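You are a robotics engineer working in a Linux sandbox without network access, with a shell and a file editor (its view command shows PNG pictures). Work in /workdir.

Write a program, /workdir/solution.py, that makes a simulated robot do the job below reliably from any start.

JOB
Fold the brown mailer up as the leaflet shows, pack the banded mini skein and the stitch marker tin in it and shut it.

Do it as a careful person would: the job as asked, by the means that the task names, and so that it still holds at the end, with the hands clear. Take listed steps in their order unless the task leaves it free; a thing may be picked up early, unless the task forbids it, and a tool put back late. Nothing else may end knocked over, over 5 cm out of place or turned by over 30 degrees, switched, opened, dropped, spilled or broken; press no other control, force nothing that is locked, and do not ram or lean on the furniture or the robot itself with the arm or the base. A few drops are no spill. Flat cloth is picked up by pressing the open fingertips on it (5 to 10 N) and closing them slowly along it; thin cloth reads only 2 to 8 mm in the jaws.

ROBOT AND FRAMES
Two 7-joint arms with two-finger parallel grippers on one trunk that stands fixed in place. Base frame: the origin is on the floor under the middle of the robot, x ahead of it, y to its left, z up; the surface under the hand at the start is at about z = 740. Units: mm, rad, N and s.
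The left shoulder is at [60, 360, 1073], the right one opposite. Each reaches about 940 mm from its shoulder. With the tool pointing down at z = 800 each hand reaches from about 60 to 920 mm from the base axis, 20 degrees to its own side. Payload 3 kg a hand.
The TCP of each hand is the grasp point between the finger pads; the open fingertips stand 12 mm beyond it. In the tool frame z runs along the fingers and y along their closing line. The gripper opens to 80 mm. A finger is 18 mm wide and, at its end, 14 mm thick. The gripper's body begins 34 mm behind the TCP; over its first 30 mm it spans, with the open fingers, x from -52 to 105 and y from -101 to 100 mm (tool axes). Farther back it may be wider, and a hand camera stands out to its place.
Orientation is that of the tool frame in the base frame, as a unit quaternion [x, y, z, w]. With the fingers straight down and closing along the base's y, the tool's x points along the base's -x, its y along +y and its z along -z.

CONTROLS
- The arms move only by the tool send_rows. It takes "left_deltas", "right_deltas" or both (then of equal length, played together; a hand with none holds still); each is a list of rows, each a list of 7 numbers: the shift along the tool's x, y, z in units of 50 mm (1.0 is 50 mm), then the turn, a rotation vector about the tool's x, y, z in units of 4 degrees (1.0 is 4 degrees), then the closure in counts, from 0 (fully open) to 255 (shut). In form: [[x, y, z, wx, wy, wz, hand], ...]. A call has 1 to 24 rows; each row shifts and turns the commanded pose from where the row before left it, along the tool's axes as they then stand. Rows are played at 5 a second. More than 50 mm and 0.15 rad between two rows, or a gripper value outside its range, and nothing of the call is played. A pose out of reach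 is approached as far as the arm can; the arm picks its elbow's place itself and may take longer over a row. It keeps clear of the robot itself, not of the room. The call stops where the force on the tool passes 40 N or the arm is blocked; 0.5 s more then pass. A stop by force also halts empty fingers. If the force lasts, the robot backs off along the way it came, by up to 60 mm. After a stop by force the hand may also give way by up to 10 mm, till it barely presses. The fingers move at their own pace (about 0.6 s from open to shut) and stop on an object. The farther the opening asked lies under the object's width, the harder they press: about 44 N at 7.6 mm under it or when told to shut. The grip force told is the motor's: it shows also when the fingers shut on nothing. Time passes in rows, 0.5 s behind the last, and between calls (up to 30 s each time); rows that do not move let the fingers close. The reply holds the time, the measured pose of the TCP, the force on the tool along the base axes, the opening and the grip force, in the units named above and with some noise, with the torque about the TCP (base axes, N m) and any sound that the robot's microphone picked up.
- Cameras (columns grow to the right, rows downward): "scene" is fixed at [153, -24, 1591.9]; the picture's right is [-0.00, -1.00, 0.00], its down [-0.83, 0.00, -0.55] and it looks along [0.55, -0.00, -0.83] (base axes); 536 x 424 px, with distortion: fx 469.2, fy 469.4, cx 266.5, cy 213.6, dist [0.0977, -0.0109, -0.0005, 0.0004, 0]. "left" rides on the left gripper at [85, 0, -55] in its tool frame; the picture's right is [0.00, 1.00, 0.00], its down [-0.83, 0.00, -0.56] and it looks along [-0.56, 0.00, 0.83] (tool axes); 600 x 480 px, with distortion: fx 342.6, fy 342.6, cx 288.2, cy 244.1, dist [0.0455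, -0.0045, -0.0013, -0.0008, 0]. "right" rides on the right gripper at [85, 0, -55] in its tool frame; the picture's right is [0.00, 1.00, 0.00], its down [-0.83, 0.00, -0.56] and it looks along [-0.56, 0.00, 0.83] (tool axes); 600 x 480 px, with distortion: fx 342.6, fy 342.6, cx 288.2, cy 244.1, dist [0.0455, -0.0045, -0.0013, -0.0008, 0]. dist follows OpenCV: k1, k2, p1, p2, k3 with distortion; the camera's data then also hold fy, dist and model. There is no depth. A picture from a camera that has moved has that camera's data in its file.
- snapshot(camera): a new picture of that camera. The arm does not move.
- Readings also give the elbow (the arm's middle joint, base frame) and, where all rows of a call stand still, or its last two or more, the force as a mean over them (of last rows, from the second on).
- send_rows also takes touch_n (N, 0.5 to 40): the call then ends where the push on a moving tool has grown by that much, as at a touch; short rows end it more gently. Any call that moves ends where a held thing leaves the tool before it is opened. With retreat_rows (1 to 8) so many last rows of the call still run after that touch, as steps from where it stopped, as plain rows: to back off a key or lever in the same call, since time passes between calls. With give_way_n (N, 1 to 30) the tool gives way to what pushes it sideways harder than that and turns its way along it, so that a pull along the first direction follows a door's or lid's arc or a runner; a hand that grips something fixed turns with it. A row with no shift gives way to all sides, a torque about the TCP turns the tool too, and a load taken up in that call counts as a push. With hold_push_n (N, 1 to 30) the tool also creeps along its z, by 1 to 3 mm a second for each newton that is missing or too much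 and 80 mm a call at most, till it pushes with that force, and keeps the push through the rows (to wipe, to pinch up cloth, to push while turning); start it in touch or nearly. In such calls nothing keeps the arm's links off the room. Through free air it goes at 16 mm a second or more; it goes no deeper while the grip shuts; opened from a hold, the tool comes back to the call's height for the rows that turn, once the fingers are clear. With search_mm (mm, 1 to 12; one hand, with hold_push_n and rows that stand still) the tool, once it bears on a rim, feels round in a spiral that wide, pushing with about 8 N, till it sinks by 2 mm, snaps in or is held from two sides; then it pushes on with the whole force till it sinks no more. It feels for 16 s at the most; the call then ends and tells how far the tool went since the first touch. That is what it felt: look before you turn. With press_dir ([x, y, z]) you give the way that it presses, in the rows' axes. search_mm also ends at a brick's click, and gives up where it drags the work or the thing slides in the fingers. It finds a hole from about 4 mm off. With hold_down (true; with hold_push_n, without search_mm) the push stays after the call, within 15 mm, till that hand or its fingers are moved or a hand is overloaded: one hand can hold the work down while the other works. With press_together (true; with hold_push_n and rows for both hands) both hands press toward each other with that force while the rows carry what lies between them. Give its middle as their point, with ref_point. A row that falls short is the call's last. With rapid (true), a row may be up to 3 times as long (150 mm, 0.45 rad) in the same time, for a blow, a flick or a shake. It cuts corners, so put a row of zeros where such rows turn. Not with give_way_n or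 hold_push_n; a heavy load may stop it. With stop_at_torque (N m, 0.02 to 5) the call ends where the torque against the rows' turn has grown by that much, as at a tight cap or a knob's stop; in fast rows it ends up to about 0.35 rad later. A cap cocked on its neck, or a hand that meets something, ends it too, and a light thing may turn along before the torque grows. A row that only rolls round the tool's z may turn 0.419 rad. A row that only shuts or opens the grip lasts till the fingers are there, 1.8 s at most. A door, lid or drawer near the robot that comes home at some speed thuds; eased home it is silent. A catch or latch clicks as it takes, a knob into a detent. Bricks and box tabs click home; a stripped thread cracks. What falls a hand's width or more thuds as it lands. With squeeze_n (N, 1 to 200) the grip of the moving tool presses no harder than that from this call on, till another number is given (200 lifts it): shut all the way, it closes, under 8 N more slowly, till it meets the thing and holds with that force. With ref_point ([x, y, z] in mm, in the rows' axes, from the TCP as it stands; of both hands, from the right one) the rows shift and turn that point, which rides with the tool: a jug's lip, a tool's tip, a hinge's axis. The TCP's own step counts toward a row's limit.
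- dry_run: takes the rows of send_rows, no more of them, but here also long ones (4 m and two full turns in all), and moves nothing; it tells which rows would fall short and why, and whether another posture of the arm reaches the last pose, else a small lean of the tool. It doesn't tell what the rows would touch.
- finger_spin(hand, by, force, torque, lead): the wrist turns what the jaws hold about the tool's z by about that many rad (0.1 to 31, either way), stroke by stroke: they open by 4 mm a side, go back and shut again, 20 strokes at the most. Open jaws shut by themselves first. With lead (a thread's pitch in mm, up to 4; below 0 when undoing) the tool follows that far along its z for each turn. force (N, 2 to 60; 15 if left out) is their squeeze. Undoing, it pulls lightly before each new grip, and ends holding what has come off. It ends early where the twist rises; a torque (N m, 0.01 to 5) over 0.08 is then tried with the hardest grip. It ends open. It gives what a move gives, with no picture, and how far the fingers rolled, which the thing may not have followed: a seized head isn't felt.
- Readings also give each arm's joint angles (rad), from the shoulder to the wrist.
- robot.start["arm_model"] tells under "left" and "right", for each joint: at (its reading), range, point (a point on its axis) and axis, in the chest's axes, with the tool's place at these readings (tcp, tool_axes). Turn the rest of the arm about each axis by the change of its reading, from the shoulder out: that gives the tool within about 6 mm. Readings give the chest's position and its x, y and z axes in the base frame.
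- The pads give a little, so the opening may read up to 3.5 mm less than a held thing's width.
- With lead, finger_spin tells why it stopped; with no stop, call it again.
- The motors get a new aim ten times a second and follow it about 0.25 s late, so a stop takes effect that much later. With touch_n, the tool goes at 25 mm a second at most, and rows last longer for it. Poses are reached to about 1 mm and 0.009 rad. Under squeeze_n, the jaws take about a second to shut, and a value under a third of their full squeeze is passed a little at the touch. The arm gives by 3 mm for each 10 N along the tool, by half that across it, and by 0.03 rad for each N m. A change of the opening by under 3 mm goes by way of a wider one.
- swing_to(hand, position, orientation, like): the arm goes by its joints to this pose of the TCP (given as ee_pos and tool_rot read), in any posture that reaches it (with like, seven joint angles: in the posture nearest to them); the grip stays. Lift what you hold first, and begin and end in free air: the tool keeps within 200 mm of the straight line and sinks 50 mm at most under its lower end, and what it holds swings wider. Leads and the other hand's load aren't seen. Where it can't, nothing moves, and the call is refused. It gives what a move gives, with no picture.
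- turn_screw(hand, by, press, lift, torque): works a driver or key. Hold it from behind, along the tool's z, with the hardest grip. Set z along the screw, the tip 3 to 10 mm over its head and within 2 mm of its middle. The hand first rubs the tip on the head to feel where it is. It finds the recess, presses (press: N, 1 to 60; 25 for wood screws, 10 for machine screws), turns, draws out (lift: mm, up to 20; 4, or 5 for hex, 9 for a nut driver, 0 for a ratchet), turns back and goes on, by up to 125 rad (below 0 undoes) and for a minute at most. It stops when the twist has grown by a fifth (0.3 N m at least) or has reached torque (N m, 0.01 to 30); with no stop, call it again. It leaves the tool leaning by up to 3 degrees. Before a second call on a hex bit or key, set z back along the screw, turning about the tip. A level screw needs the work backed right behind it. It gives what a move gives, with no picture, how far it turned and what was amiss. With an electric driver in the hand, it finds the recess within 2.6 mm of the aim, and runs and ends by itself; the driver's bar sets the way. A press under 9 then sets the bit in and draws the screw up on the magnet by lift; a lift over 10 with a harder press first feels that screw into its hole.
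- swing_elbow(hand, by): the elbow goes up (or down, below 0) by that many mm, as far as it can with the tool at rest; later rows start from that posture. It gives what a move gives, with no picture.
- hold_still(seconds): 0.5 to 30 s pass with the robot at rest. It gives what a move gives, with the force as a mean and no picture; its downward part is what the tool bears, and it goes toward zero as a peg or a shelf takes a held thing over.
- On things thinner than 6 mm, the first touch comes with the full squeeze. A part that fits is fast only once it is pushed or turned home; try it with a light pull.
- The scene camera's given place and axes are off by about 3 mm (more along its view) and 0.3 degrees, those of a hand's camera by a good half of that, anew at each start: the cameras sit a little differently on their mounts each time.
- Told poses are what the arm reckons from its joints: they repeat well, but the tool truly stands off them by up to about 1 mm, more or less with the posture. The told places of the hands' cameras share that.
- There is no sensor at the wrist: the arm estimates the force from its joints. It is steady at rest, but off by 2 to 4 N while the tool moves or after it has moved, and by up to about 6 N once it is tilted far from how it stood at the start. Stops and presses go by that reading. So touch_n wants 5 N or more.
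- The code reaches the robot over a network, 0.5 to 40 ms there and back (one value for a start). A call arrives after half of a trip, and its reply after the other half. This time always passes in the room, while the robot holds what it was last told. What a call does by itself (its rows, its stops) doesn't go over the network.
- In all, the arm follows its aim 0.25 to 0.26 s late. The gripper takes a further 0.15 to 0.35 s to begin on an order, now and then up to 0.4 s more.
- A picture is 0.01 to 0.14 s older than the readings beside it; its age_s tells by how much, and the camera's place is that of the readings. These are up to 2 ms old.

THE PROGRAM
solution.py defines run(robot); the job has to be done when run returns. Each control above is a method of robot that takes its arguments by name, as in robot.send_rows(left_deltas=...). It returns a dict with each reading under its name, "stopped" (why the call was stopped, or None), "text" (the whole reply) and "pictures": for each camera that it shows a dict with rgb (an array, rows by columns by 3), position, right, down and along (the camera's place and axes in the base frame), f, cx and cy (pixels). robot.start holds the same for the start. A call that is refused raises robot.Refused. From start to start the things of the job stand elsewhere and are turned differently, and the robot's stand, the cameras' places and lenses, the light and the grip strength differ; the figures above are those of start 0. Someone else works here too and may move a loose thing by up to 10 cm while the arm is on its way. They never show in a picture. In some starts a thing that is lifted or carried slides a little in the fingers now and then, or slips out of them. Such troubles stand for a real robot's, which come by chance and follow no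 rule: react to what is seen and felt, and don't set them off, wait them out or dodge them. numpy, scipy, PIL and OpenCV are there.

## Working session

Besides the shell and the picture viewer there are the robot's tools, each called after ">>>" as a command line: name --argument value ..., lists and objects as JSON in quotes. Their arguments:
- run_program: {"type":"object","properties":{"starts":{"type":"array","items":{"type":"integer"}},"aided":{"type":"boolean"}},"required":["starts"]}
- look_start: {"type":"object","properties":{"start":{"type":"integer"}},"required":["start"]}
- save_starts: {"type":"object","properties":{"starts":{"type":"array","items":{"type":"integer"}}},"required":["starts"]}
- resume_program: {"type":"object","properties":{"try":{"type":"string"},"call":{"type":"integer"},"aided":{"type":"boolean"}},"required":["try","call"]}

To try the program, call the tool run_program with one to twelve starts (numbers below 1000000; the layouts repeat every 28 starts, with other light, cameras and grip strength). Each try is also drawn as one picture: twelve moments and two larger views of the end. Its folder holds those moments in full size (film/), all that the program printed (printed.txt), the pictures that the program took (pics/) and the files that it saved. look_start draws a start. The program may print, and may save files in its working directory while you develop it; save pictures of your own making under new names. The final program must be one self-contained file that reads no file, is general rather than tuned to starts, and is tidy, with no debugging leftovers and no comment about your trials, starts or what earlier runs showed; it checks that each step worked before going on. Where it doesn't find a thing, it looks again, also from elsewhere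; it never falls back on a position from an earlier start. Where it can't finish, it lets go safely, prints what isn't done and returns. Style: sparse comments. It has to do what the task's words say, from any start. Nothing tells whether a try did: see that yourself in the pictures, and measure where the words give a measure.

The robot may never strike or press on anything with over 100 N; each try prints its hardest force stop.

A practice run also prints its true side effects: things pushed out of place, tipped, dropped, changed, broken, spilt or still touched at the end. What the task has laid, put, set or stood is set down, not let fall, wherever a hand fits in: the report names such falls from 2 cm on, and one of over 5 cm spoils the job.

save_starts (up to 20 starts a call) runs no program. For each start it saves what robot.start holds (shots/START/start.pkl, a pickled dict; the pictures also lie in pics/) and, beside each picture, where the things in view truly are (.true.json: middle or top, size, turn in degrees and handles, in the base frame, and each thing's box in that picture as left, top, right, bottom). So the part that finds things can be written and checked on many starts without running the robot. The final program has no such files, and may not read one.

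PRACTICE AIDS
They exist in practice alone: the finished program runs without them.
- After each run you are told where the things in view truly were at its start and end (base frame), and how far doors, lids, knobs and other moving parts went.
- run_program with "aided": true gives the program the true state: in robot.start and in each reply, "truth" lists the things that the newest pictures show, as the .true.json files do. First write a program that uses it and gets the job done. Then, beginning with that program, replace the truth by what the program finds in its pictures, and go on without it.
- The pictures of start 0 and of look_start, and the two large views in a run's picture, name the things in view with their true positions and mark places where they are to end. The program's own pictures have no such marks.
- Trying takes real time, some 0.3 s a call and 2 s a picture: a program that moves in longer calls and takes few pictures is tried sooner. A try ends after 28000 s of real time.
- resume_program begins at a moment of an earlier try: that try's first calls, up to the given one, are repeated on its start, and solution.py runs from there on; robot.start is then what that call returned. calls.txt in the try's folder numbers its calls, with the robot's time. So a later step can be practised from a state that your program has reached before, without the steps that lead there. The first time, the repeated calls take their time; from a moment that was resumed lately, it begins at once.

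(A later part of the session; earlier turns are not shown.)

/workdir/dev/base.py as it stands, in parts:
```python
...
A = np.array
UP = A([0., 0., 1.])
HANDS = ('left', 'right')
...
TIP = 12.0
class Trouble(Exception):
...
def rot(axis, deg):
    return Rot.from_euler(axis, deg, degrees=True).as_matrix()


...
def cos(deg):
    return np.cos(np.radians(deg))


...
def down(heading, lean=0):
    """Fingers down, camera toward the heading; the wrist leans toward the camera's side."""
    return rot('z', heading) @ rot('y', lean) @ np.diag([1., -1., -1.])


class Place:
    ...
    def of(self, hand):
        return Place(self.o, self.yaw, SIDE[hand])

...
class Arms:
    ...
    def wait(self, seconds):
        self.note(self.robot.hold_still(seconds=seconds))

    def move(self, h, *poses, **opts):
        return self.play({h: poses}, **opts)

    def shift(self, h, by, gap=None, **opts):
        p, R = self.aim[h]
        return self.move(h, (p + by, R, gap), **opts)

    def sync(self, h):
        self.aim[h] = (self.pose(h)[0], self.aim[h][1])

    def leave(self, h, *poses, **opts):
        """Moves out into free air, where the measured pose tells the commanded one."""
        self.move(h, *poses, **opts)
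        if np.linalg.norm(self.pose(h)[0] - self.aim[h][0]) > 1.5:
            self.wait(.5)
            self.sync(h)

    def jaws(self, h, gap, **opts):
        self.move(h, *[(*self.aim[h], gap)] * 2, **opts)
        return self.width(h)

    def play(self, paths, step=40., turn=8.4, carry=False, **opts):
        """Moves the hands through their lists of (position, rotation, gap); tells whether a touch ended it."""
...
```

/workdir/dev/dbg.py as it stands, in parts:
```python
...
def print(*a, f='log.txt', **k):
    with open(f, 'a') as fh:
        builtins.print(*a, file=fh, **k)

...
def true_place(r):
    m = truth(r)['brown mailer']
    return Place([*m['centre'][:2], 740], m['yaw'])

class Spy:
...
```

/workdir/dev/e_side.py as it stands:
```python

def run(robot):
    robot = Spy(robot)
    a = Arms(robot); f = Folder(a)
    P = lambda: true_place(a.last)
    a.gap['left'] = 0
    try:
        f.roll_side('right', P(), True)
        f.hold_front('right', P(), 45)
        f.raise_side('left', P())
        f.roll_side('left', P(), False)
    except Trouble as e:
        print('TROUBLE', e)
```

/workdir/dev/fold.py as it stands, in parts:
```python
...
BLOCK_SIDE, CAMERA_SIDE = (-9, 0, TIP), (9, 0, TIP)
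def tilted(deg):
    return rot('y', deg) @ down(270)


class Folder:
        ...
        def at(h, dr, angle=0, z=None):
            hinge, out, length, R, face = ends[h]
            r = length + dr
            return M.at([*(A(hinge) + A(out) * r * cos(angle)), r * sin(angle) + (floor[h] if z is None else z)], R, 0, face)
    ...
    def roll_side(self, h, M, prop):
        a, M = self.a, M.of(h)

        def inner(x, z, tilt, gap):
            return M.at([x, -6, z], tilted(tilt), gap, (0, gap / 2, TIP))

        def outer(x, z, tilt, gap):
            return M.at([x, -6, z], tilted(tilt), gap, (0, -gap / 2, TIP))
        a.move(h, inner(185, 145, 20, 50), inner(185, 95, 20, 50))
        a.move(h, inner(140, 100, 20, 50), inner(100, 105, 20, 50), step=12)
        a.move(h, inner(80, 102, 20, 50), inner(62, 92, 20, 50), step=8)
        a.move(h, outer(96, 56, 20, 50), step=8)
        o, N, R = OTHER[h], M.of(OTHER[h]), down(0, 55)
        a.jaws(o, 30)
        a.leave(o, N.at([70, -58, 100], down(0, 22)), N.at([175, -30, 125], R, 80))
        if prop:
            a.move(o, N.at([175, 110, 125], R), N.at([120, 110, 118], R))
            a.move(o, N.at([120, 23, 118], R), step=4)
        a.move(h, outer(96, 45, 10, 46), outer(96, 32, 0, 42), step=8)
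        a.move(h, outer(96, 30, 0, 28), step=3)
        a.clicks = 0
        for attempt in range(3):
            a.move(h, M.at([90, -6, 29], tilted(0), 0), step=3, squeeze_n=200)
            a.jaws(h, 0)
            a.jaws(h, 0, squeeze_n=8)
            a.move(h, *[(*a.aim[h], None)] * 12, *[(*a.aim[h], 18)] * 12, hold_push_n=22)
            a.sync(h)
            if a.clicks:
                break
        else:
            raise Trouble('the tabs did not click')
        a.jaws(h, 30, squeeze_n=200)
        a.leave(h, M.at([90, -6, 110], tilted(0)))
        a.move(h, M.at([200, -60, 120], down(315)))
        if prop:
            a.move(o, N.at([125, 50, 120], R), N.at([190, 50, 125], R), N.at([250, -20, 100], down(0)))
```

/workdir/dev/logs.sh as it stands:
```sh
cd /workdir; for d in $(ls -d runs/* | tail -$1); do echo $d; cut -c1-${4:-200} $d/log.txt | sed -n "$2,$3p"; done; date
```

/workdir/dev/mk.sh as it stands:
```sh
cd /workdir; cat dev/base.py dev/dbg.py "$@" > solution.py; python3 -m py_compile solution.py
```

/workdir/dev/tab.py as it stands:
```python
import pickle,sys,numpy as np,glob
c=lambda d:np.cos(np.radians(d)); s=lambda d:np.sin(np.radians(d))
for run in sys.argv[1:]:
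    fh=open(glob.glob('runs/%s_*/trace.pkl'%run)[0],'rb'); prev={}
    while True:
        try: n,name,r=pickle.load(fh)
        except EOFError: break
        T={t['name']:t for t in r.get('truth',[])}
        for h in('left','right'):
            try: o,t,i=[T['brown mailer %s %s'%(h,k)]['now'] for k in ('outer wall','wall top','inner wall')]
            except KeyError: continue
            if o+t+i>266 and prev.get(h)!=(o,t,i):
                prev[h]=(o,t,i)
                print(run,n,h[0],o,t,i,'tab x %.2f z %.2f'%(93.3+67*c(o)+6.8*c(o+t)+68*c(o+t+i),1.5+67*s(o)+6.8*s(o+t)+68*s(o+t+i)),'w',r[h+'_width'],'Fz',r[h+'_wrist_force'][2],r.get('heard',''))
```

>>> resume_program --try "runs/043_start55" --call 119 --aided true

```text
start 55: the program ran to its end; ended at 292 s after 10 calls; force stops 0; side effects: yarn box right side is still touched; yarn box left dust is still touched; yarn box right roll is still touched; picture: runs/045_start55/film.png
truly, at the start (base frame, mm): brown mailer middle [535.0, -109.0, 741.0], turned -112.0 degrees; banded mini skein middle [793.0, 150.0, 752.0], turned 133.0 degrees; brown mailer inside top [539.0, -110.0, 743.0], turned -112.0 degrees; stitch marker tin middle [324.0, -184.0, 749.0], turned -124.0 degrees; brown mailer left inner wall middle [609.0, 77.0, 741.0], turned to 0.0 degrees (shut 90.0, open 0.0); brown mailer left wall top middle [596.0, 43.0, 741.0], turned to 0.0 degrees (shut 90.0, open 0.0); brown mailer left front ear middle [497.0, 29.0, 741.0], turned to -0.0 degrees (shut 90.0, open 0.0); brown mailer left outer wall middle [582.0, 9.0, 741.0], turned to -0.0 degrees (shut 90.0, open 0.0); brown mailer right inner wall middle [461.0, -295.0, 741.0], turned to 0.0 degrees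 (shut 90.0, open 0.0); brown mailer left back ear middle [657.0, -35.0, 741.0], turned to 0.0 degrees (shut 90.0, open 0.0); brown mailer right back ear middle [573.0, -246.0, 741.0], turned to 0.0 degrees (shut 90.0, open 0.0); brown mailer right wall top middle [475.0, -261.0, 741.0], turned to 0.0 degrees (shut 90.0, open 0.0); brown mailer right outer wall middle [488.0, -227.0, 741.0], turned to -0.0 degrees (shut 90.0, open 0.0); brown mailer right lid wing middle [657.0, -272.0, 741.0], turned to 0.0 degrees (shut 90.0, open 0.0); brown mailer front wall middle [454.0, -77.0, 741.0], turned to 0.0 degrees (shut 90.0, open 0.0); brown mailer right front ear middle [413.0, -183.0, 741.0], turned to -0.0 degrees (shut 90.0, open 0.0)
truly, at the end (base frame, mm): brown mailer middle [529.0, -87.0, 742.0], turned -111.0 degrees; banded mini skein middle [793.0, 150.0, 752.0], turned 133.0 degrees; brown mailer inside top [532.0, -89.0, 743.0], turned -111.0 degrees; stitch marker tin middle [314.0, -180.0, 749.0], turned -125.0 degrees; brown mailer right inner wall middle [497.0, -168.0, 776.0], turned to 90.5 degrees (shut 90.0, open 0.0); brown mailer right outer wall middle [494.0, -174.0, 775.0], turned to 89.6 degrees (shut 90.0, open 0.0); brown mailer right front ear middle [467.0, -160.0, 774.0], turned to 89.5 degrees (shut 90.0, open 0.0); brown mailer right wall top middle [496.0, -171.0, 809.0], turned to 89.9 degrees (shut 90.0, open 0.0); brown mailer left front ear middle [533.0, 6.0, 774.0], turned to 93.0 degrees (shut 90.0, open 0.0); brown mailer left back ear middle [592.0, -12.0, 774.0], turned to 81.9 degrees (shut 90.0, open 0.0); brown mailer left lid wing middle [641.0, -17.0, 856.0], turned to -1.9 degrees (shut 90.0, open 0.0); brown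 mailer front wall middle [478.0, -67.0, 775.0], turned to 89.1 degrees (shut 90.0, open 0.0); brown mailer back wall middle [580.0, -107.0, 775.0], turned to 88.4 degrees (shut 90.0, open 0.0); brown mailer lid middle [601.0, -116.0, 856.0], turned to -22.9 degrees (shut 90.0, open 0.0); brown mailer left outer wall middle [575.0, 31.0, 742.0], turned to -0.0 degrees (shut 90.0, open 0.0); brown mailer left wall top middle [589.0, 65.0, 742.0], turned to 1.0 degrees (shut 90.0, open 0.0)
truly, parts that move: brown mailer left inner wall turns from 90 (shut) to 0 (open) degrees: 0 at the start, 0 to 13.1 on the way, 13 at the end; brown mailer left wall top turns from 90 (shut) to 0 (open) degrees: 0 at the start, 0 to 1 on the way, 1 at the end; brown mailer left front ear turns from 90 (shut) to 0 (open) degrees: -0 at the start, -0 to 93.1 on the way, 93 at the end; brown mailer left outer wall turns from 90 (shut) to 0 (open) degrees: -0 at the start, -0.1 to 0.2 on the way, -0 at the end; brown mailer right inner wall turns from 90 (shut) to 0 (open) degrees: 0 at the start, 0 to 110.8 on the way, 90.5 at the end; brown mailer left back ear turns from 90 (shut) to 0 (open) degrees: 0 at the start, 0 to 82 on the way, 81.9 at the end; brown mailer right back ear turns from 90 (shut) to 0 (open) degrees: 0 at the start, 0 to 89.5 on the way, 89.5 at the end; brown mailer right wall top turns from 90 (shut) to 0 (open) degrees: 0 at the start, 0 to 89.9 on the way, 89.9 at the end
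```

```bash
cd /workdir && sh dev/logs.sh 1 1 90 290 | sed -E 's/ (lfe|lbe|rfe|rbe|lid)=-?[0-9]+//g'; python3 dev/tab.py 045; ls runs/045*/pics
```

```text
runs/045_start55
1 272s run l(-189 49 125.1)F(-2 -1 -1)w80.0 F=89 B=91 li=13 ro=90 rt=69 ri=111 lw=1 | 528 -88 742 y-111 t0 
2 276s run F=89 B=91 li=13 ro=90 rt=69 ri=111 lw=1 | 528 -88 741 y-111 t0 
3 280s run r(90 -8 25.5)F(5 -4 25)w9.3 F=89 B=91 li=13 ro=90 rt=70 ri=110 lw=1 | 528 -88 741 y-111 t0 
4 280s run r(90 -9 25.6)F(-0 -2 5)w9.3 F=89 B=91 li=13 ro=90 rt=70 ri=110 lw=1 | 528 -88 742 y-111 t0 
5 281s run r(90 -9 25.8)F(2 -4 5)w9.0 F=89 B=91 li=13 ro=90 rt=70 ri=110 lw=1 | 528 -88 742 y-111 t0 
6 282s run r(90 -9 25.9)F(2 -4 6)w9.3 F=89 B=91 li=13 ro=90 rt=70 ri=110 lw=1 | 528 -88 742 y-111 t0 
7 286s run r(90 -8 23.6)F(4 -6 24)w9.9 F=89 B=91 li=13 ro=90 rt=89 ri=92 lw=1 | 528 -87 742 y-111 t0 heard: click, click
8 291s run l(-94 -23 117.2)F(-2 -0 -3)w80.0 F=89 B=91 ro=90 rt=90 ri=91 lw=1 | 529 -87 742 y-111 t0 
9 292s run l(-73 -8 100.1)F(-3 -3 1)w80.0 F=89 B=88 ro=90 rt=90 ri=90 lw=-2 | 529 -87 742 y-111 t0 
10 0s pic F=89 B=88 tuck=15 ro=90 rt=90 ri=90 lw=-2 | 529 -87 742 y-111 t0 
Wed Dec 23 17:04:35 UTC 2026
045 1 r 90.0 69.2 110.8 tab x 86.94 z 2.91 w 9.3 Fz 7.1 
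045 3 r 90.0 70.0 110.0 tab x 86.91 z 2.83 w 9.3 Fz 25.2 
045 4 r 90.0 69.8 110.3 tab x 87.04 z 2.85 w 9.3 Fz 4.7 
045 5 r 90.0 69.7 110.4 tab x 87.04 z 2.86 w 9.0 Fz 5.3 
045 6 r 90.0 69.5 110.5 tab x 86.93 z 2.88 w 9.3 Fz 5.8 
045 7 r 89.6 88.6 91.8 tab x 86.97 z 0.71 w 9.9 Fz 23.9 click, click
045 8 r 89.6 89.8 90.6 tab x 86.97 z 0.57 w 9.6 Fz 22.2 
045 9 r 89.6 89.9 90.5 tab x 86.97 z 0.56 w 9.9 Fz 22.8 
171_left.json
171_left.png
```

```bash
cd /workdir && python3 - <<'E'
s=open('dev/fold.py').read()
i,j=s.index("        for attempt in range(3):\n            a.move(h, M.at([90, -6, 29]"),s.index("        else:\n            raise Trouble('the tabs")
s=s[:i]+'''        a.move(h, M.at([90, -6, 29], tilted(0), 0), step=3, squeeze_n=200)
        for squeeze in (2, 1, 3, 1, 2):
            a.jaws(h, 0, squeeze_n=200)
            a.jaws(h, 0, squeeze_n=squeeze)
            a.move(h, *[(*a.aim[h], None)] * 22, hold_push_n=24)
            a.shift(h, UP * 9, step=3)
            a.sync(h)
            if a.clicks:
                break
'''+s[j:]
open('dev/fold.py','w').write(s)
E
sh dev/mk.sh dev/fold.py dev/e_side.py
```

```text
(no output)
```

>>> resume_program --try "runs/034_start55" --call 105 --aided true

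```text
start 55: the program ran to its end; ended at 373 s after 65 calls; force stops 0; side effects: none; picture: runs/046_start55/film.png
truly, at the start (base frame, mm): brown mailer middle [535.0, -109.0, 741.0], turned -112.0 degrees; banded mini skein middle [793.0, 150.0, 752.0], turned 133.0 degrees; brown mailer inside top [539.0, -110.0, 743.0], turned -112.0 degrees; stitch marker tin middle [324.0, -184.0, 749.0], turned -124.0 degrees; brown mailer left inner wall middle [609.0, 77.0, 741.0], turned to 0.0 degrees (shut 90.0, open 0.0); brown mailer left wall top middle [596.0, 43.0, 741.0], turned to 0.0 degrees (shut 90.0, open 0.0); brown mailer left front ear middle [497.0, 29.0, 741.0], turned to -0.0 degrees (shut 90.0, open 0.0); brown mailer left outer wall middle [582.0, 9.0, 741.0], turned to -0.0 degrees (shut 90.0, open 0.0); brown mailer right inner wall middle [461.0, -295.0, 741.0], turned to 0.0 degrees (shut 90.0, open 0.0); brown mailer left back ear middle [657.0, -35.0, 741.0], turned to 0.0 degrees (shut 90.0, open 0.0); brown mailer right back ear middle [573.0, -246.0, 741.0], turned to 0.0 degrees (shut 90.0, open 0.0); brown mailer right wall top middle [475.0, -261.0, 741.0], turned to 0.0 degrees (shut 90.0, open 0.0); brown mailer right outer wall middle [488.0, -227.0, 741.0], turned to -0.0 degrees (shut 90.0, open 0.0); brown mailer right lid wing middle [657.0, -272.0, 741.0], turned to 0.0 degrees (shut 90.0, open 0.0); brown mailer front wall middle [454.0, -77.0, 741.0], turned to 0.0 degrees (shut 90.0, open 0.0); brown mailer right front ear middle [413.0, -183.0, 741.0], turned to -0.0 degrees (shut 90.0, open 0.0)
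truly, at the end (base frame, mm): brown mailer middle [525.0, -88.0, 741.0], turned -109.0 degrees; banded mini skein middle [793.0, 150.0, 752.0], turned 133.0 degrees; brown mailer inside top [529.0, -89.0, 743.0], turned -109.0 degrees; stitch marker tin middle [314.0, -180.0, 749.0], turned -125.0 degrees; brown mailer right wall top middle [496.0, -173.0, 809.0], turned to 86.6 degrees (shut 90.0, open 0.0); brown mailer right lid wing middle [555.0, -211.0, 859.0], turned to 0.1 degrees (shut 90.0, open 0.0); brown mailer right front ear middle [468.0, -164.0, 774.0], turned to 89.5 degrees (shut 90.0, open 0.0); brown mailer right outer wall middle [495.0, -177.0, 775.0], turned to 89.6 degrees (shut 90.0, open 0.0); brown mailer right inner wall middle [497.0, -170.0, 776.0], turned to 92.7 degrees (shut 90.0, open 0.0); brown mailer left wall top middle [555.0, -3.0, 809.0], turned to 79.4 degrees (shut 90.0, open 0.0); brown mailer right back ear middle [525.0, -183.0, 774.0], turned to 89.5 degrees (shut 90.0, open 0.0); brown mailer left front ear middle [526.0, 7.0, 774.0], turned to 89.5 degrees (shut 90.0, open 0.0); brown mailer left outer wall middle [556.0, 0.0, 775.0], turned to 89.7 degrees (shut 90.0, open 0.0); brown mailer left lid wing middle [624.0, -9.0, 859.0], turned to 1.4 degrees (shut 90.0, open 0.0); brown mailer left inner wall middle [553.0, -6.0, 777.0], turned to 99.9 degrees (shut 90.0, open 0.0); brown mailer left back ear middle [583.0, -13.0, 774.0], turned to 89.5 degrees (shut 90.0, open 0.0)
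truly, parts that move: brown mailer left inner wall turns from 90 (shut) to 0 (open) degrees: 0 at the start, 0 to 136.4 on the way, 99.9 at the end; brown mailer left wall top turns from 90 (shut) to 0 (open) degrees: 0 at the start, 0 to 79.4 on the way, 79.4 at the end; brown mailer left front ear turns from 90 (shut) to 0 (open) degrees: -0 at the start, -0 to 93.5 on the way, 89.5 at the end; brown mailer left outer wall turns from 90 (shut) to 0 (open) degrees: -0 at the start, -0 to 90.5 on the way, 89.7 at the end; brown mailer right inner wall turns from 90 (shut) to 0 (open) degrees: 0 at the start, 0 to 111.1 on the way, 92.7 at the end; brown mailer left back ear turns from 90 (shut) to 0 (open) degrees: 0 at the start, 0 to 90 on the way, 89.5 at the end; brown mailer right back ear turns from 90 (shut) to 0 (open) degrees: 0 at the start, 0 to 93.3 on the way, 89.5 at the end; brown mailer right wall top turns from 90 (shut) to 0 (open) degrees: 0 at the start, 0 to 87.8 on the way, 86.6 at the end
```

```bash
cd /workdir && sh dev/logs.sh 1 12 90 290 | sed -E 's/ (lfe|lbe|rfe|rbe|lid)=-?[0-9]+//g'; python3 dev/tab.py 046
```

```text
runs/046_start55
12 269s roll_side r(90 -8 30.8)F(-1 -1 6)w9.0 F=89 B=91 ro=90 rt=70 ri=110 lw=5 | 527 -87 742 y-111 t0 
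13 270s roll_side r(90 -8 30.9)F(-1 -3 6)w9.0 F=89 B=91 ro=90 rt=69 ri=111 lw=5 | 527 -87 742 y-111 t0 
14 271s roll_side r(91 -7 30.5)F(-0 -3 8)w9.3 F=89 B=91 ro=90 rt=69 ri=111 lw=4 | 527 -87 742 y-111 t0 
15 276s roll_side r(90 -7 25.5)F(4 -5 24)w9.6 F=89 B=91 ro=90 rt=71 ri=109 lw=3 | 526 -87 741 y-110 t0 
16 277s roll_side r(90 -8 26.0)F(-0 -1 1)w9.6 F=89 B=91 ro=90 rt=70 ri=110 lw=3 | 525 -87 742 y-110 t0 
17 278s roll_side r(90 -7 26.1)F(-1 -2 0)w9.0 F=89 B=91 ro=90 rt=69 ri=111 lw=4 | 526 -87 742 y-111 t0 
18 279s roll_side r(90 -8 26.2)F(-0 -1 1)w9.3 F=89 B=91 ro=90 rt=69 ri=111 lw=4 | 526 -87 742 y-110 t0 
19 284s roll_side r(89 -7 25.6)F(6 -5 24)w10.1 F=89 B=91 ro=90 rt=71 ri=108 lw=4 | 526 -87 741 y-110 t0 
20 286s roll_side r(90 -7 26.0)F(0 -2 0)w9.6 F=89 B=91 ro=90 rt=70 ri=110 lw=3 | 525 -86 742 y-110 t0 
21 287s roll_side r(90 -7 26.0)F(1 -2 -0)w9.0 F=89 B=91 ro=90 rt=69 ri=111 lw=4 | 526 -87 742 y-111 t0 
22 288s roll_side r(90 -8 26.0)F(-2 -3 2)w9.3 F=89 B=91 ro=90 rt=69 ri=111 lw=4 | 526 -87 742 y-110 t0 
23 293s roll_side r(90 -6 23.8)F(4 -5 25)w9.6 F=89 B=91 ro=90 rt=88 ri=93 lw=5 | 526 -87 742 y-111 t0 heard: click, click
24 294s roll_side r(90 -6 24.0)F(-0 0 1)w9.6 F=89 B=91 ro=90 rt=88 ri=93 lw=3 | 525 -87 742 y-111 t0 
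25 296s roll_side r(90 -7 24.2)F(-0 -0 1)w29.6 F=89 B=91 ro=90 rt=87 ri=93 lw=2 | 524 -86 741 y-110 t0 
26 297s leave r(91 -6 110.6)F(0 -1 0)w29.6 F=89 li=13 ro=90 rt=87 ri=93 lw=2 | 524 -86 741 y-110 t0 
27 298s roll_side r(198 -65 120.5)F(1 -0 2)w29.6 B=91 tuck=15 li=13 ro=90 rt=87 ri=93 lw=2 | 523 -86 741 y-109 t0 
28 301s roll_side l(-250 -10 99.5)F(-2 -0 -1)w80.0 F=89 li=13 ro=90 rt=87 ri=93 lw=2 | 523 -86 741 y-109 t0 
29 304s hold_front r(44 -54 38.7)F(2 -3 2)w35.7 F=89 B=91 li=13 ro=90 rt=87 ri=93 lw=2 | 523 -86 741 y-109 t0 
30 305s hold_front r(45 -56 38.9)F(1 -2 2)w2.6 F=89 B=91 li=13 ro=90 rt=87 ri=93 lw=2 | 525 -86 742 y-109 t0 
31 308s raise_side l(-220 -5 11.2)F(-1 -0 -1)w49.9 F=90 B=91 li=13 ro=90 rt=87 ri=93 | 524 -86 742 y-109 t0 
32 311s raise_side l(-176 -6 49.0)F(-4 -1 -2)w50.2 F=90 B=91 lo=3 li=38 ro=90 rt=87 ri=93 lw=2 | 524 -87 742 y-109 t0 
33 312s raise_side l(-180 -6 46.6)F(-3 -1 -0)w50.2 F=90 B=91 lo=3 li=36 ro=90 rt=87 ri=93 lw=2 | 524 -87 742 y-109 t0 
34 316s raise_side l(-180 -6 48.5)F(-4 1 4)w2.3 F=90 B=91 li=63 ro=90 rt=87 ri=93 lw=1 | 524 -87 742 y-109 t0 
35 319s raise_side l(-154 -7 98.2)F(-5 0 -2)w2.6 F=90 B=90 lo=42 li=34 ro=90 rt=87 ri=93 lw=1 | 524 -86 742 y-109 t0 
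36 321s raise_side l(-95 -7 122.7)F(-3 -1 2)w2.6 F=90 B=90 lo=89 li=2 ro=90 rt=87 ri=93 lw=1 | 524 -86 742 y-109 t0 
37 324s raise_side F=90 B=90 lo=89 li=2 ro=90 rt=87 ri=93 lw=1 | 524 -86 742 y-109 t0 
38 325s raise_side l(-135 -6 113.5)F(-3 2 0)w2.6 F=90 B=90 lo=61 li=20 ro=90 rt=87 ri=93 lw=1 | 524 -87 742 y-109 t0 
39 327s raise_side l(-134 -6 113.0)F(-1 2 -0)w50.2 F=90 B=90 lo=50 li=21 ro=90 rt=87 ri=93 lw=1 | 524 -86 742 y-109 t0 
40 328s raise_side l(-134 -6 147.5)F(-1 0 -2)w50.2 F=90 B=89 lo=46 li=21 ro=90 rt=87 ri=93 lw=1 | 524 -86 742 y-109 t0 
41 329s roll_side l(-208 -7 86.1)F(-2 -3 1)w50.2 F=90 B=89 lo=46 li=21 ro=90 rt=87 ri=93 lw=1 | 524 -86 742 y-109 t0 
42 332s roll_side l(-124 -7 97.1)F(-3 -2 -0)w50.2 F=90 B=89 lo=83 li=26 ro=90 rt=87 ri=93 lw=1 | 524 -86 742 y-109 t0 
43 333s roll_side l(-86 -7 83.9)F(-3 -1 -1)w50.2 F=90 B=89 lo=90 li=49 ro=90 rt=87 ri=93 lw=1 | 524 -87 742 y-109 t0 
44 334s roll_side l(-73 -7 66.1)F(-1 -0 2)w50.2 F=90 B=89 lo=90 li=71 ro=90 rt=87 ri=93 lw=1 | 524 -87 742 y-109 t0 
45 336s roll_side r(45 -55 38.8)F(2 -2 1)w29.6 F=90 B=89 lo=90 li=71 ro=90 rt=87 ri=93 lw=1 | 524 -86 741 y-109 t0 
46 338s leave r(174 -30 125.6)F(3 -2 -1)w80.0 F=90 B=89 lo=90 li=74 ro=90 rt=87 ri=93 lw=1 | 524 -87 741 y-109 t0 
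47 339s roll_side l(-76 -7 33.1)F(-1 0 2)w42.6 F=90 B=89 lo=88 li=123 ro=90 rt=87 ri=93 lw=1 | 524 -87 741 y-109 t0 
48 341s roll_side l(-81 -8 30.7)F(-0 -1 1)w27.8 F=90 B=89 lo=90 li=136 ro=90 rt=87 ri=93 lw=1 | 525 -86 741 y-109 t0 
49 342s roll_side l(-89 -8 29.9)F(-2 -1 0)w9.9 F=90 B=90 lo=90 li=127 ro=90 rt=87 ri=93 lw=1 | 525 -86 742 y-109 t0 
50 343s roll_side l(-91 -8 29.8)F(-1 -0 -1)w8.7 F=90 B=90 lo=90 li=123 ro=90 rt=87 ri=93 lw=1 | 524 -88 743 y-109 t1 
51 344s roll_side l(-91 -8 29.8)F(-1 0 -1)w8.7 F=90 B=90 lo=90 li=122 ro=90 rt=87 ri=93 lw=1 | 524 -88 743 y-109 t1 
52 349s roll_side l(-90 -7 29.4)F(-4 -8 23)w8.7 F=90 B=90 lo=90 li=120 ro=90 rt=87 ri=93 lw=1 | 525 -88 742 y-109 t0 
53 350s roll_side l(-90 -8 29.3)F(-0 -1 4)w8.7 F=90 B=90 lo=90 li=120 ro=90 rt=87 ri=93 lw=1 | 526 -88 742 y-109 t0 
54 351s roll_side l(-90 -8 29.3)F(-0 -1 4)w8.7 F=90 B=90 lo=90 li=120 ro=90 rt=87 ri=93 lw=1 | 526 -88 742 y-109 t0 
55 352s roll_side l(-90 -8 29.3)F(-0 -1 4)w8.7 F=90 B=90 lo=90 li=120 ro=90 rt=87 ri=93 lw=1 | 526 -88 742 y-109 t0 
56 357s roll_side l(-91 -8 29.2)F(-2 -7 24)w8.7 F=90 B=90 lo=90 li=119 ro=90 rt=87 ri=93 lw=1 | 526 -89 742 y-109 t0 
57 359s roll_side l(-91 -8 27.2)F(-2 3 5)w9.0 F=90 B=90 lo=90 li=119 ro=90 rt=87 ri=93 lw=1 | 525 -88 742 y-109 t0 
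58 360s roll_side l(-91 -8 27.1)F(-1 0 5)w8.7 F=90 B=90 lo=90 li=119 ro=90 rt=87 ri=93 lw=1 | 525 -88 742 y-109 t0 
59 362s roll_side l(-91 -8 27.1)F(-2 -0 5)w9.0 F=90 B=90 lo=90 li=119 ro=90 rt=87 ri=93 lw=1 | 525 -88 742 y-109 t0 
60 366s roll_side l(-91 -8 24.6)F(-5 -4 24)w9.6 F=90 B=90 lo=90 li=100 ro=90 rt=87 ri=93 lw=1 | 526 -88 743 y-109 t1 heard: click, click
61 368s roll_side l(-91 -7 24.7)F(-1 1 4)w9.6 F=90 B=90 lo=90 li=100 ro=90 rt=87 ri=93 lw=1 | 525 -88 743 y-109 t1 
62 369s roll_side l(-91 -7 24.6)F(-2 0 1)w30.4 F=90 B=90 lo=90 li=100 ro=90 rt=87 ri=93 lw=1 | 525 -88 742 y-109 t0 
63 370s leave l(-92 -9 108.2)F(-2 0 -1)w30.4 F=90 B=90 lo=90 li=100 ro=90 rt=87 ri=93 lw=1 | 525 -88 741 y-109 t0 
64 371s leave F=90 B=90 lo=90 li=100 ro=90 rt=87 ri=93 lw=1 | 525 -88 741 y-109 t0 
65 373s roll_side l(-202 -62 119.6)F(1 1 -1)w30.4 F=90 lo=90 li=100 ro=90 rt=87 ri=93 lw=1 | 525 -88 741 y-109 t0 
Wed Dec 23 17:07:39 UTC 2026
046 12 r 90.0 69.6 110.5 tab x 87.05 z 2.87 w 9.0 Fz 6.4 
046 13 r 90.0 69.4 110.7 tab x 87.05 z 2.89 w 9.0 Fz 6.4 
046 14 r 90.0 69.3 110.7 tab x 86.94 z 2.90 w 9.3 Fz 7.5 
046 15 r 89.9 70.7 109.0 tab x 86.53 z 2.76 w 9.6 Fz 23.5 
046 16 r 90.0 69.7 110.3 tab x 86.92 z 2.86 w 9.6 Fz 1.3 
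046 17 r 90.0 69.2 110.9 tab x 87.06 z 2.91 w 9.0 Fz 0.5 
046 18 r 90.0 68.9 111.1 tab x 86.96 z 2.95 w 9.3 Fz 1.0 
046 19 r 89.9 70.9 108.1 tab x 85.69 z 2.75 w 10.1 Fz 23.9 
046 20 r 89.9 69.7 109.9 tab x 86.45 z 2.87 w 9.6 Fz 0.2 
046 21 r 90.0 69.3 110.7 tab x 86.94 z 2.90 w 9.0 Fz -0.2 
046 22 r 90.0 69.1 110.9 tab x 86.95 z 2.93 w 9.3 Fz 2.2 
046 23 r 89.7 87.7 92.7 tab x 86.98 z 0.81 w 9.6 Fz 24.7 click, click
046 24 r 89.7 87.8 92.6 tab x 86.98 z 0.80 w 9.6 Fz 0.8 
046 25 r 89.6 86.8 92.6 tab x 85.79 z 0.94 w 29.6 Fz 0.9 
046 30 r 89.6 86.7 92.7 tab x 85.80 z 0.95 w 2.6 Fz 2.1 
046 56 r 89.6 86.6 92.7 tab x 85.68 z 0.96 w 80.0 Fz -0.1 
```

```bash
cd /workdir && python3 - <<'E'
s=open('dev/fold.py').read()
s=s.replace("inner(140, 100, 20, 50), inner(100, 105, 20, 50), step=12","inner(140, 100, 20, 50), inner(108, 91, 20, 50), step=12")
s=s.replace("a.move(h, inner(80, 102, 20, 50), inner(62, 92, 20, 50), step=8)","a.move(h, inner(92, 86, 20, 50), step=6)\n        a.move(h, inner(76, 78, 20, 50), step=6)")
s=s.replace("(2, 1, 3, 1, 2)","(3, 2, 4, 1, 3)").replace("* 22, hold_push_n=24","* 22, hold_push_n=30").replace("UP * 9, step=3","UP * 10, step=3")
open('dev/fold.py','w').write(s)
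E
sh dev/mk.sh dev/fold.py dev/e_side.py
```

```text
(no output)
```

>>> resume_program --try "runs/034_start55" --call 105 --aided true

```text
start 55: the program ran to its end; ended at 340 s after 51 calls; force stops 0; side effects: none; picture: runs/047_start55/film.png
truly, at the start (base frame, mm): brown mailer middle [535.0, -109.0, 741.0], turned -112.0 degrees; banded mini skein middle [793.0, 150.0, 752.0], turned 133.0 degrees; brown mailer inside top [539.0, -110.0, 743.0], turned -112.0 degrees; stitch marker tin middle [324.0, -184.0, 749.0], turned -124.0 degrees; brown mailer left inner wall middle [609.0, 77.0, 741.0], turned to 0.0 degrees (shut 90.0, open 0.0); brown mailer left wall top middle [596.0, 43.0, 741.0], turned to 0.0 degrees (shut 90.0, open 0.0); brown mailer left front ear middle [497.0, 29.0, 741.0], turned to -0.0 degrees (shut 90.0, open 0.0); brown mailer left outer wall middle [582.0, 9.0, 741.0], turned to -0.0 degrees (shut 90.0, open 0.0); brown mailer right inner wall middle [461.0, -295.0, 741.0], turned to 0.0 degrees (shut 90.0, open 0.0); brown mailer left back ear middle [657.0, -35.0, 741.0], turned to 0.0 degrees (shut 90.0, open 0.0); brown mailer right back ear middle [573.0, -246.0, 741.0], turned to 0.0 degrees (shut 90.0, open 0.0); brown mailer right wall top middle [475.0, -261.0, 741.0], turned to 0.0 degrees (shut 90.0, open 0.0); brown mailer right outer wall middle [488.0, -227.0, 741.0], turned to -0.0 degrees (shut 90.0, open 0.0); brown mailer right lid wing middle [657.0, -272.0, 741.0], turned to 0.0 degrees (shut 90.0, open 0.0); brown mailer front wall middle [454.0, -77.0, 741.0], turned to 0.0 degrees (shut 90.0, open 0.0); brown mailer right front ear middle [413.0, -183.0, 741.0],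 turned to -0.0 degrees (shut 90.0, open 0.0)
truly, at the end (base frame, mm): brown mailer middle [528.0, -85.0, 741.0], turned -109.0 degrees; banded mini skein middle [793.0, 150.0, 752.0], turned 133.0 degrees; brown mailer inside top [532.0, -87.0, 743.0], turned -109.0 degrees; stitch marker tin middle [314.0, -180.0, 749.0], turned -125.0 degrees; brown mailer right wall top middle [498.0, -171.0, 809.0], turned to 88.7 degrees (shut 90.0, open 0.0); brown mailer right lid wing middle [559.0, -209.0, 859.0], turned to 0.1 degrees (shut 90.0, open 0.0); brown mailer right front ear middle [470.0, -161.0, 774.0], turned to 89.5 degrees (shut 90.0, open 0.0); brown mailer right outer wall middle [497.0, -174.0, 775.0], turned to 89.6 degrees (shut 90.0, open 0.0); brown mailer right inner wall middle [500.0, -167.0, 776.0], turned to 90.6 degrees (shut 90.0, open 0.0); brown mailer left wall top middle [557.0, 0.0, 809.0], turned to 89.9 degrees (shut 90.0, open 0.0); brown mailer right back ear middle [527.0, -180.0, 774.0], turned to 89.5 degrees (shut 90.0, open 0.0); brown mailer left front ear middle [528.0, 10.0, 774.0], turned to 89.5 degrees (shut 90.0, open 0.0); brown mailer left outer wall middle [558.0, 3.0, 775.0], turned to 89.6 degrees (shut 90.0, open 0.0); brown mailer left inner wall middle [556.0, -4.0, 776.0], turned to 89.5 degrees (shut 90.0, open 0.0); brown mailer left lid wing middle [627.0, -7.0, 859.0], turned to 1.4 degrees (shut 90.0, open 0.0); brown mailer left back ear middle [586.0, -10.0, 774.0], turned to 89.5 degrees (shut 90.0, open 0.0)
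truly, parts that move: brown mailer left inner wall turns from 90 (shut) to 0 (open) degrees: 0 at the start, -1.9 to 104.7 on the way, 89.5 at the end; brown mailer left wall top turns from 90 (shut) to 0 (open) degrees: 0 at the start, 0 to 89.9 on the way, 89.9 at the end; brown mailer left front ear turns from 90 (shut) to 0 (open) degrees: -0 at the start, -0 to 93.5 on the way, 89.5 at the end; brown mailer left outer wall turns from 90 (shut) to 0 (open) degrees: -0 at the start, -0 to 90.4 on the way, 89.6 at the end; brown mailer right inner wall turns from 90 (shut) to 0 (open) degrees: 0 at the start, 0 to 110.8 on the way, 90.6 at the end; brown mailer left back ear turns from 90 (shut) to 0 (open) degrees: 0 at the start, 0 to 91.4 on the way, 89.5 at the end; brown mailer right back ear turns from 90 (shut) to 0 (open) degrees: 0 at the start, 0 to 93.9 on the way, 89.5 at the end; brown mailer right wall top turns from 90 (shut) to 0 (open) degrees: 0 at the start, 0 to 96.4 on the way, 88.7 at the end
```

```bash
cd /workdir && sh dev/logs.sh 1 1 90 290 | sed -E 's/ (lfe|lbe|rfe|rbe|lid|lw)=-?[0-9]+//g; s/ F=(89|90)//' | grep -v raise_side; python3 dev/tab.py 047
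```

```text
runs/047_start55
1 248s roll_side r(208 -7 87.2)F(2 -0 1)w49.3 B=71 lo=2 li=14 ro=45 rt=1 ri=20 | 525 -87 745 y-111 t2 
2 250s roll_side r(131 -6 83.1)F(3 -1 2)w49.3 B=71 lo=2 li=14 ro=83 rt=3 ri=25 | 525 -87 744 y-111 t2 
3 251s roll_side r(117 -6 77.5)F(3 -1 3)w49.3 B=71 lo=2 li=14 ro=90 rt=10 ri=35 | 525 -86 744 y-111 t2 
4 252s roll_side r(107 -7 70.1)F(6 0 4)w49.0 B=71 li=14 ro=91 rt=30 ri=39 | 527 -82 742 y-110 t0 
5 254s roll_side r(74 -6 64.1)F(2 -3 2)w49.3 B=71 li=14 ro=91 rt=43 ri=50 | 526 -85 742 y-111 t0 
6 255s roll_side l(-45 -55 38.0)F(-1 0 -0)w29.6 B=71 li=14 ro=90 rt=43 ri=50 | 526 -85 741 y-111 t0 
7 257s leave l(-172 -28 122.6)F(-1 -0 2)w80.0 B=71 li=14 ro=90 rt=43 ri=51 | 526 -84 741 y-110 t0 
8 258s leave B=71 li=14 ro=90 rt=43 ri=50 | 526 -84 741 y-110 t0 
9 260s roll_side l(-115 112 117.9)F(-2 -2 -0)w80.0 B=71 tuck=15 ro=90 rt=43 ri=50 | 526 -84 741 y-110 t0 
10 264s roll_side l(-115 27 118.7)F(-1 2 -0)w80.0 B=92 ro=90 rt=44 ri=50 | 525 -83 741 y-109 t0 
11 266s roll_side r(76 -8 32.2)F(2 -2 2)w42.0 B=91 ro=88 rt=84 ri=58 | 524 -85 741 y-108 t0 
12 268s roll_side r(82 -8 29.6)F(0 -3 2)w27.8 B=91 ro=89 rt=96 ri=60 | 524 -86 741 y-109 t0 
13 269s roll_side r(90 -8 31.0)F(1 -4 6)w9.0 B=91 ro=90 rt=69 ri=111 | 527 -87 742 y-111 t0 
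14 270s roll_side r(89 -8 30.9)F(1 -3 5)w9.0 B=91 ro=90 rt=69 ri=111 | 527 -87 742 y-111 t0 
15 270s roll_side r(90 -8 30.9)F(-1 -2 6)w9.3 B=91 ro=90 rt=69 ri=111 | 527 -87 742 y-111 t0 
16 275s roll_side r(90 -7 23.3)F(4 -4 30)w9.9 B=91 ro=90 rt=90 ri=90 | 526 -86 742 y-110 t0 heard: click, click
17 277s roll_side r(90 -7 23.7)F(1 -1 6)w9.6 B=91 ro=90 rt=90 ri=90 | 525 -87 742 y-110 t0 
18 278s roll_side r(90 -7 23.7)F(0 -2 5)w29.6 B=91 ro=90 rt=90 ri=90 | 525 -86 742 y-110 t0 
19 279s leave r(90 -9 109.2)F(1 -1 1)w29.6 li=13 ro=90 rt=89 ri=90 | 524 -86 741 y-109 t0 
20 281s roll_side r(198 -65 120.0)F(1 -1 0)w29.6 B=91 tuck=15 li=13 ro=90 rt=89 ri=90 | 524 -86 741 y-109 t0 
21 284s roll_side l(-250 -11 99.5)F(-1 -1 -1)w80.0 li=13 ro=90 rt=89 ri=90 | 524 -86 741 y-109 t0 
22 287s hold_front r(45 -54 37.8)F(1 -1 2)w35.7 B=91 li=13 ro=90 rt=89 ri=90 | 524 -86 741 y-109 t0 
23 288s hold_front r(44 -55 38.0)F(0 -2 2)w2.6 B=91 li=13 ro=90 rt=89 ri=90 | 525 -87 742 y-109 t0 
34 313s roll_side l(-208 -7 86.4)F(-2 -1 0)w49.6 B=89 lo=45 li=14 ro=90 rt=89 ri=91 | 526 -84 748 y-109 t4 
35 315s roll_side l(-132 -7 83.1)F(-4 -1 1)w49.3 B=89 lo=83 li=17 ro=90 rt=89 ri=91 | 526 -85 747 y-109 t3 
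36 316s roll_side l(-118 -7 78.6)F(-7 1 2)w49.3 B=89 lo=90 li=27 ro=90 rt=89 ri=91 | 526 -86 746 y-109 t3 
37 317s roll_side l(-106 -9 71.7)F(-8 -1 3)w49.0 B=89 lo=90 li=25 ro=90 rt=89 ri=91 | 525 -89 743 y-110 t1 
38 318s roll_side l(-76 -9 65.1)F(-3 -1 2)w49.3 B=89 lo=90 li=36 ro=90 rt=89 ri=91 | 525 -88 742 y-110 t0 
39 320s roll_side r(44 -54 37.4)F(2 -1 2)w30.4 B=89 lo=90 li=35 ro=90 rt=89 ri=91 | 524 -88 741 y-110 t0 
40 321s leave r(171 -26 124.7)F(2 -3 1)w79.8 B=89 lo=90 li=34 ro=90 rt=89 ri=91 | 524 -88 741 y-110 t0 
41 323s roll_side l(-75 -9 32.9)F(-4 -0 2)w42.3 B=89 lo=89 li=40 ro=90 rt=89 ri=91 | 526 -85 741 y-110 t0 
42 325s roll_side l(-81 -8 30.5)F(-2 -1 2)w31.0 B=89 lo=89 li=53 ro=90 rt=89 ri=91 | 527 -84 741 y-109 t0 
43 326s roll_side l(-91 -9 31.8)F(-0 2 3)w9.0 B=89 lo=90 li=105 ro=90 rt=89 ri=91 | 528 -87 742 y-109 t1 
44 327s roll_side l(-90 -8 31.6)F(1 3 2)w9.0 B=89 lo=90 li=105 ro=90 rt=89 ri=91 | 527 -86 742 y-109 t0 
45 328s roll_side l(-90 -8 31.5)F(-1 1 5)w9.6 B=89 lo=90 li=104 ro=90 rt=89 ri=91 | 527 -86 742 y-109 t0 
46 333s roll_side l(-90 -8 23.2)F(-3 -8 30)w9.6 B=89 lo=90 li=90 ro=90 rt=89 ri=91 | 528 -86 742 y-109 t0 heard: click, click
47 334s roll_side l(-91 -8 23.3)F(-1 1 10)w9.6 B=89 lo=90 li=90 ro=90 rt=89 ri=91 | 528 -86 742 y-109 t0 
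48 336s roll_side l(-90 -8 23.5)F(-1 -2 2)w30.4 B=89 lo=90 li=90 ro=90 rt=89 ri=91 | 528 -85 741 y-109 t0 
49 338s leave l(-90 -10 107.0)F(-2 -1 1)w30.4 B=89 lo=90 li=90 ro=90 rt=89 ri=91 | 528 -85 741 y-109 t0 
50 339s leave B=89 lo=90 li=90 ro=90 rt=89 ri=91 | 528 -85 741 y-109 t0 
51 340s roll_side l(-200 -62 118.7)F(-1 1 -1)w30.4 lo=90 li=90 ro=90 rt=89 ri=91 | 528 -85 741 y-109 t0 
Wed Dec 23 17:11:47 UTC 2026
047 13 r 90.0 69.3 110.8 tab x 87.06 z 2.90 w 9.0 Fz 5.6 
047 15 r 90.0 69.3 110.7 tab x 86.94 z 2.90 w 9.3 Fz 6.2 
047 16 r 89.8 89.9 90.5 tab x 86.97 z 0.54 w 9.9 Fz 30.2 click, click
047 17 r 89.6 90.0 90.4 tab x 86.97 z 0.55 w 9.6 Fz 5.9 
047 19 r 89.6 88.9 90.5 tab x 85.78 z 0.69 w 29.6 Fz 1.2 
047 28 r 89.6 88.8 90.5 tab x 85.66 z 0.70 w 2.6 Fz 8.2 
047 34 r 89.6 88.8 90.6 tab x 85.78 z 0.70 w 2.6 Fz 9.7 
047 46 r 89.6 88.7 90.6 tab x 85.67 z 0.71 w 79.8 Fz 1.3 click, click
```

```bash
cd /workdir
cat > dev/lid.py <<'E'

HINGE = A([0, 54, 68.5])


class Closer:
    def __init__(self, arms):
        self.a = arms

    def on_lid(self, h, M, lid, p, R, gap=None, ref=(0, 0, TIP)):
        """p and R are given as if the lid stood upright on its hinge."""
        return M.of(h).at(HINGE + rot('x', lid) @ A(p, float), rot('x', lid) @ R, gap, ref)

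    def on_wing(self, h, M, lid, wing, out=0, gap=None):
        p = A([82.2, 0, 57 + .45 * out]) + rot('z', -wing) @ [33 + out, 0, 0]
        return self.on_lid(h, M, lid, p, down(-wing, 65), gap)

    def on_tuck(self, M, lid, tuck, out=0, gap=None):
        p = A([52 + out, 0, 104.5]) + rot('x', tuck) @ [0, 0, 28]
        return self.on_lid('right', M, lid, p, rot('x', tuck) @ down(0, 65), gap)

    def crease(self, M, lid, tuck):
        a = self.a
        a.play({'left': [self.on_wing('left', M, lid, 0, d, 70) for d in (80, 0)],
                'right': [self.on_tuck(M, lid, tuck, d, 70) for d in (130, 0)]})
        for h in HANDS:
            a.jaws(h, 0, squeeze_n=20)
        a.move('right', *[self.on_tuck(M, lid, t) for t in np.linspace(tuck, 102, 18)])
        a.wait(5)
        a.move('right', *[self.on_tuck(M, lid, t) for t in np.linspace(96, 62, 6)])
        a.jaws('right', 30)
        a.leave('right', self.on_tuck(M, lid, 62, 130))
        a.move('right', *[self.on_wing('right', M, lid, 0, d, 70) for d in (80, 0)])
        a.jaws('right', 0)
        for h in HANDS:
            a.move(h, *[self.on_wing(h, M, lid, w) for w in range(5, 91, 5)])
            a.wait(4)
            a.move(h, *[self.on_wing(h, M, lid, w) for w in range(85, 49, -7)])
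        a.play({h: [self.on_wing(h, M, lid, 50, 0, 30)] * 6 for h in HANDS})
        for h in HANDS:
            a.leave(h, self.on_wing(h, M, lid, 50, 60))

    def lower(self, M, lid):
        a, gap = self.a, 40

        def both(*stops, **opts):
            a.play({h: [self.on_lid(h, M, t, [x, -28, 80], down(35, 65), gap, (-9, gap / 2, TIP)) for t, x in stops] for h in HANDS}, **opts)
        both((lid, 175), (lid, 135))
        both((lid, 80), step=5)
        both(*[(t, 80) for t in np.linspace(lid, 20, 10)])
        both(*[(t, 80) for t in np.linspace(23, 36, 4)])
        both(*[(t, 80) for t in np.linspace(39, 52, 4)])
        a.wait(4)
        both((52, 100), (50, 170))

    def tuck_in(self, M):
        a, R = self.a, down(270, 42)

        def at(lid, tuck, r=40, off=0):
            out = rot('x', lid + tuck) @ [0, 1, 0]
            p = HINGE + rot('x', lid) @ ([-10, 0, 104.5] + rot('x', tuck) @ [0, 0, r])
            return M.at(p + out * (1.5 + off + 9 * abs(R[:, 0] @ out)), R, 0)
        a.play({'right': [M.at([100, 130, 130], down(60, 25), 0), M.at([-10, 100, 60], down(90, 25)), M.at([-10, 58, 42], down(90, 25), 0, BLOCK_SIDE)],
                'left': [M.at([-170, -90, 190], down(225, 42), 0), M.at([-60, -90, 200], R), at(33, 58, off=15)]})
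        a.move('left', at(48, 58), step=8)
        a.move('left', *[at(48, t) for t in range(62, 87, 4)])
        a.move('left', *[at(48, t) for t in range(90, 111, 4)])
        a.move('left', *[at(t, 110) for t in range(50, 65, 2)])
        a.move('left', at(62, 100, off=12))

    def press_shut(self, M):
        a, R = self.a, down(270, 10)

        def at(lid, off=0):
            return M.at(HINGE + rot('x', lid) @ [0, 1.5 + off + 9 * abs(cos(lid + 10)), 85], R, 0)
        a.move('left', M.at([0, -90, 150], down(270, 30)), at(55, 10))
        a.move('left', *[at(t) for t in range(58, 77, 2)])
        a.move('right', M.at([-10, 100, 60], down(90, 25)), M.at([150, 130, 130], down(45, 10)))
        a.move('left', *[at(t) for t in range(78, 93)])
        a.wait(10)
        a.move('left', at(90, 80))
        for i in range(3):
            a.wait(15)
E
cat > dev/e2.py <<'E'

def run(robot):
    robot = Spy(robot)
    a = Arms(robot); c = Closer(a)
    P = lambda: true_place(a.last)
    try:
        c.crease(P(), -15, 15)
        c.lower(P(), -15)
        c.tuck_in(P())
        c.press_shut(P())
    except Trouble as e:
        print('TROUBLE', e)
E
sh dev/mk.sh dev/fold.py dev/lid.py dev/e2.py
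cat > dev/lidlog.sh <<'E'
sh /workdir/dev/logs.sh $1 $2 $3 420 | sed -E 's/ (lfe|lbe|rfe|rbe|lo|lt|li|ro|rt|ri|F)=-?[0-9]+//g'
E
```

```text
(no output)
```

>>> resume_program --try "runs/047_start55" --call 156 --aided true

```text
start 55: the program ran to its end; ended at 357 s after 4 calls; force stops 0; side effects: yarn box flap is still touched; yarn box left dust is still touched; picture: runs/048_start55/film.png
truly, at the start (base frame, mm): brown mailer middle [535.0, -109.0, 741.0], turned -112.0 degrees; banded mini skein middle [793.0, 150.0, 752.0], turned 133.0 degrees; brown mailer inside top [539.0, -110.0, 743.0], turned -112.0 degrees; stitch marker tin middle [324.0, -184.0, 749.0], turned -124.0 degrees; brown mailer left inner wall middle [609.0, 77.0, 741.0], turned to 0.0 degrees (shut 90.0, open 0.0); brown mailer left wall top middle [596.0, 43.0, 741.0], turned to 0.0 degrees (shut 90.0, open 0.0); brown mailer left front ear middle [497.0, 29.0, 741.0], turned to -0.0 degrees (shut 90.0, open 0.0); brown mailer left outer wall middle [582.0, 9.0, 741.0], turned to -0.0 degrees (shut 90.0, open 0.0); brown mailer right inner wall middle [461.0, -295.0, 741.0], turned to 0.0 degrees (shut 90.0, open 0.0); brown mailer left back ear middle [657.0, -35.0, 741.0], turned to 0.0 degrees (shut 90.0, open 0.0); brown mailer right back ear middle [573.0, -246.0, 741.0], turned to 0.0 degrees (shut 90.0, open 0.0); brown mailer right wall top middle [475.0, -261.0, 741.0], turned to 0.0 degrees (shut 90.0, open 0.0); brown mailer right outer wall middle [488.0, -227.0, 741.0], turned to -0.0 degrees (shut 90.0, open 0.0); brown mailer right lid wing middle [657.0, -272.0, 741.0], turned to 0.0 degrees (shut 90.0, open 0.0); brown mailer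 front wall middle [454.0, -77.0, 741.0], turned to 0.0 degrees (shut 90.0, open 0.0); brown mailer right front ear middle [413.0, -183.0, 741.0], turned to -0.0 degrees (shut 90.0, open 0.0)
truly, at the end (base frame, mm): brown mailer middle [528.0, -86.0, 742.0], turned -109.0 degrees; banded mini skein middle [793.0, 150.0, 752.0], turned 133.0 degrees; stitch marker tin middle [314.0, -180.0, 749.0], turned -125.0 degrees; brown mailer left lid wing middle [627.0, -7.0, 859.0], turned to 0.1 degrees (shut 90.0, open 0.0); brown mailer tuck flap middle [577.0, -102.0, 918.0], turned to 88.4 degrees (shut 90.0, open 0.0); brown mailer right lid wing middle [558.0, -209.0, 859.0], turned to 0.1 degrees (shut 90.0, open 0.0); brown mailer lid middle [592.0, -108.0, 859.0], turned to -13.5 degrees (shut 90.0, open 0.0); brown mailer left outer wall middle [558.0, 3.0, 775.0], turned to 89.6 degrees (shut 90.0, open 0.0); brown mailer right wall top middle [498.0, -171.0, 809.0], turned to 88.7 degrees (shut 90.0, open 0.0); brown mailer left front ear middle [528.0, 9.0, 774.0], turned to 89.5 degrees (shut 90.0, open 0.0); brown mailer right back ear middle [528.0, -181.0, 774.0], turned to 89.5 degrees (shut 90.0, open 0.0); brown mailer right inner wall middle [500.0, -167.0, 776.0], turned to 90.7 degrees (shut 90.0, open 0.0); brown mailer back wall middle [579.0, -103.0, 775.0], turned to 89.0 degrees (shut 90.0, open 0.0); brown mailer right front ear middle [470.0, -161.0, 774.0], turned to 89.5 degrees (shut 90.0, open 0.0); brown mailer front wall middle [476.0, -68.0, 775.0], turned to 89.2 degrees (shut 90.0, open 0.0); mailer leaflet middle [899.0, -317.0, 873.0], turned -135.0 degrees
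truly, parts that move: brown mailer left inner wall turns from 90 (shut) to 0 (open) degrees: 0 at the start, -1.9 to 104.7 on the way, 89.5 at the end; brown mailer left wall top turns from 90 (shut) to 0 (open) degrees: 0 at the start, 0 to 0 on the way, 0 at the end; brown mailer left front ear turns from 90 (shut) to 0 (open) degrees: -0 at the start, -0 to 93.5 on the way, 89.5 at the end; brown mailer left outer wall turns from 90 (shut) to 0 (open) degrees: -0 at the start, -0 to 90.4 on the way, 89.6 at the end; brown mailer right inner wall turns from 90 (shut) to 0 (open) degrees: 0 at the start, 0 to 110.8 on the way, 90.7 at the end; brown mailer left back ear turns from 90 (shut) to 0 (open) degrees: 0 at the start, 0 to 91.4 on the way, 89.5 at the end; brown mailer right back ear turns from 90 (shut) to 0 (open) degrees: 0 at the start, 0 to 93.9 on the way, 89.5 at the end; brown mailer right wall top turns from 90 (shut) to 0 (open) degrees: 0 at the start, 0 to 96.4 on the way, 88.7 at the end
```

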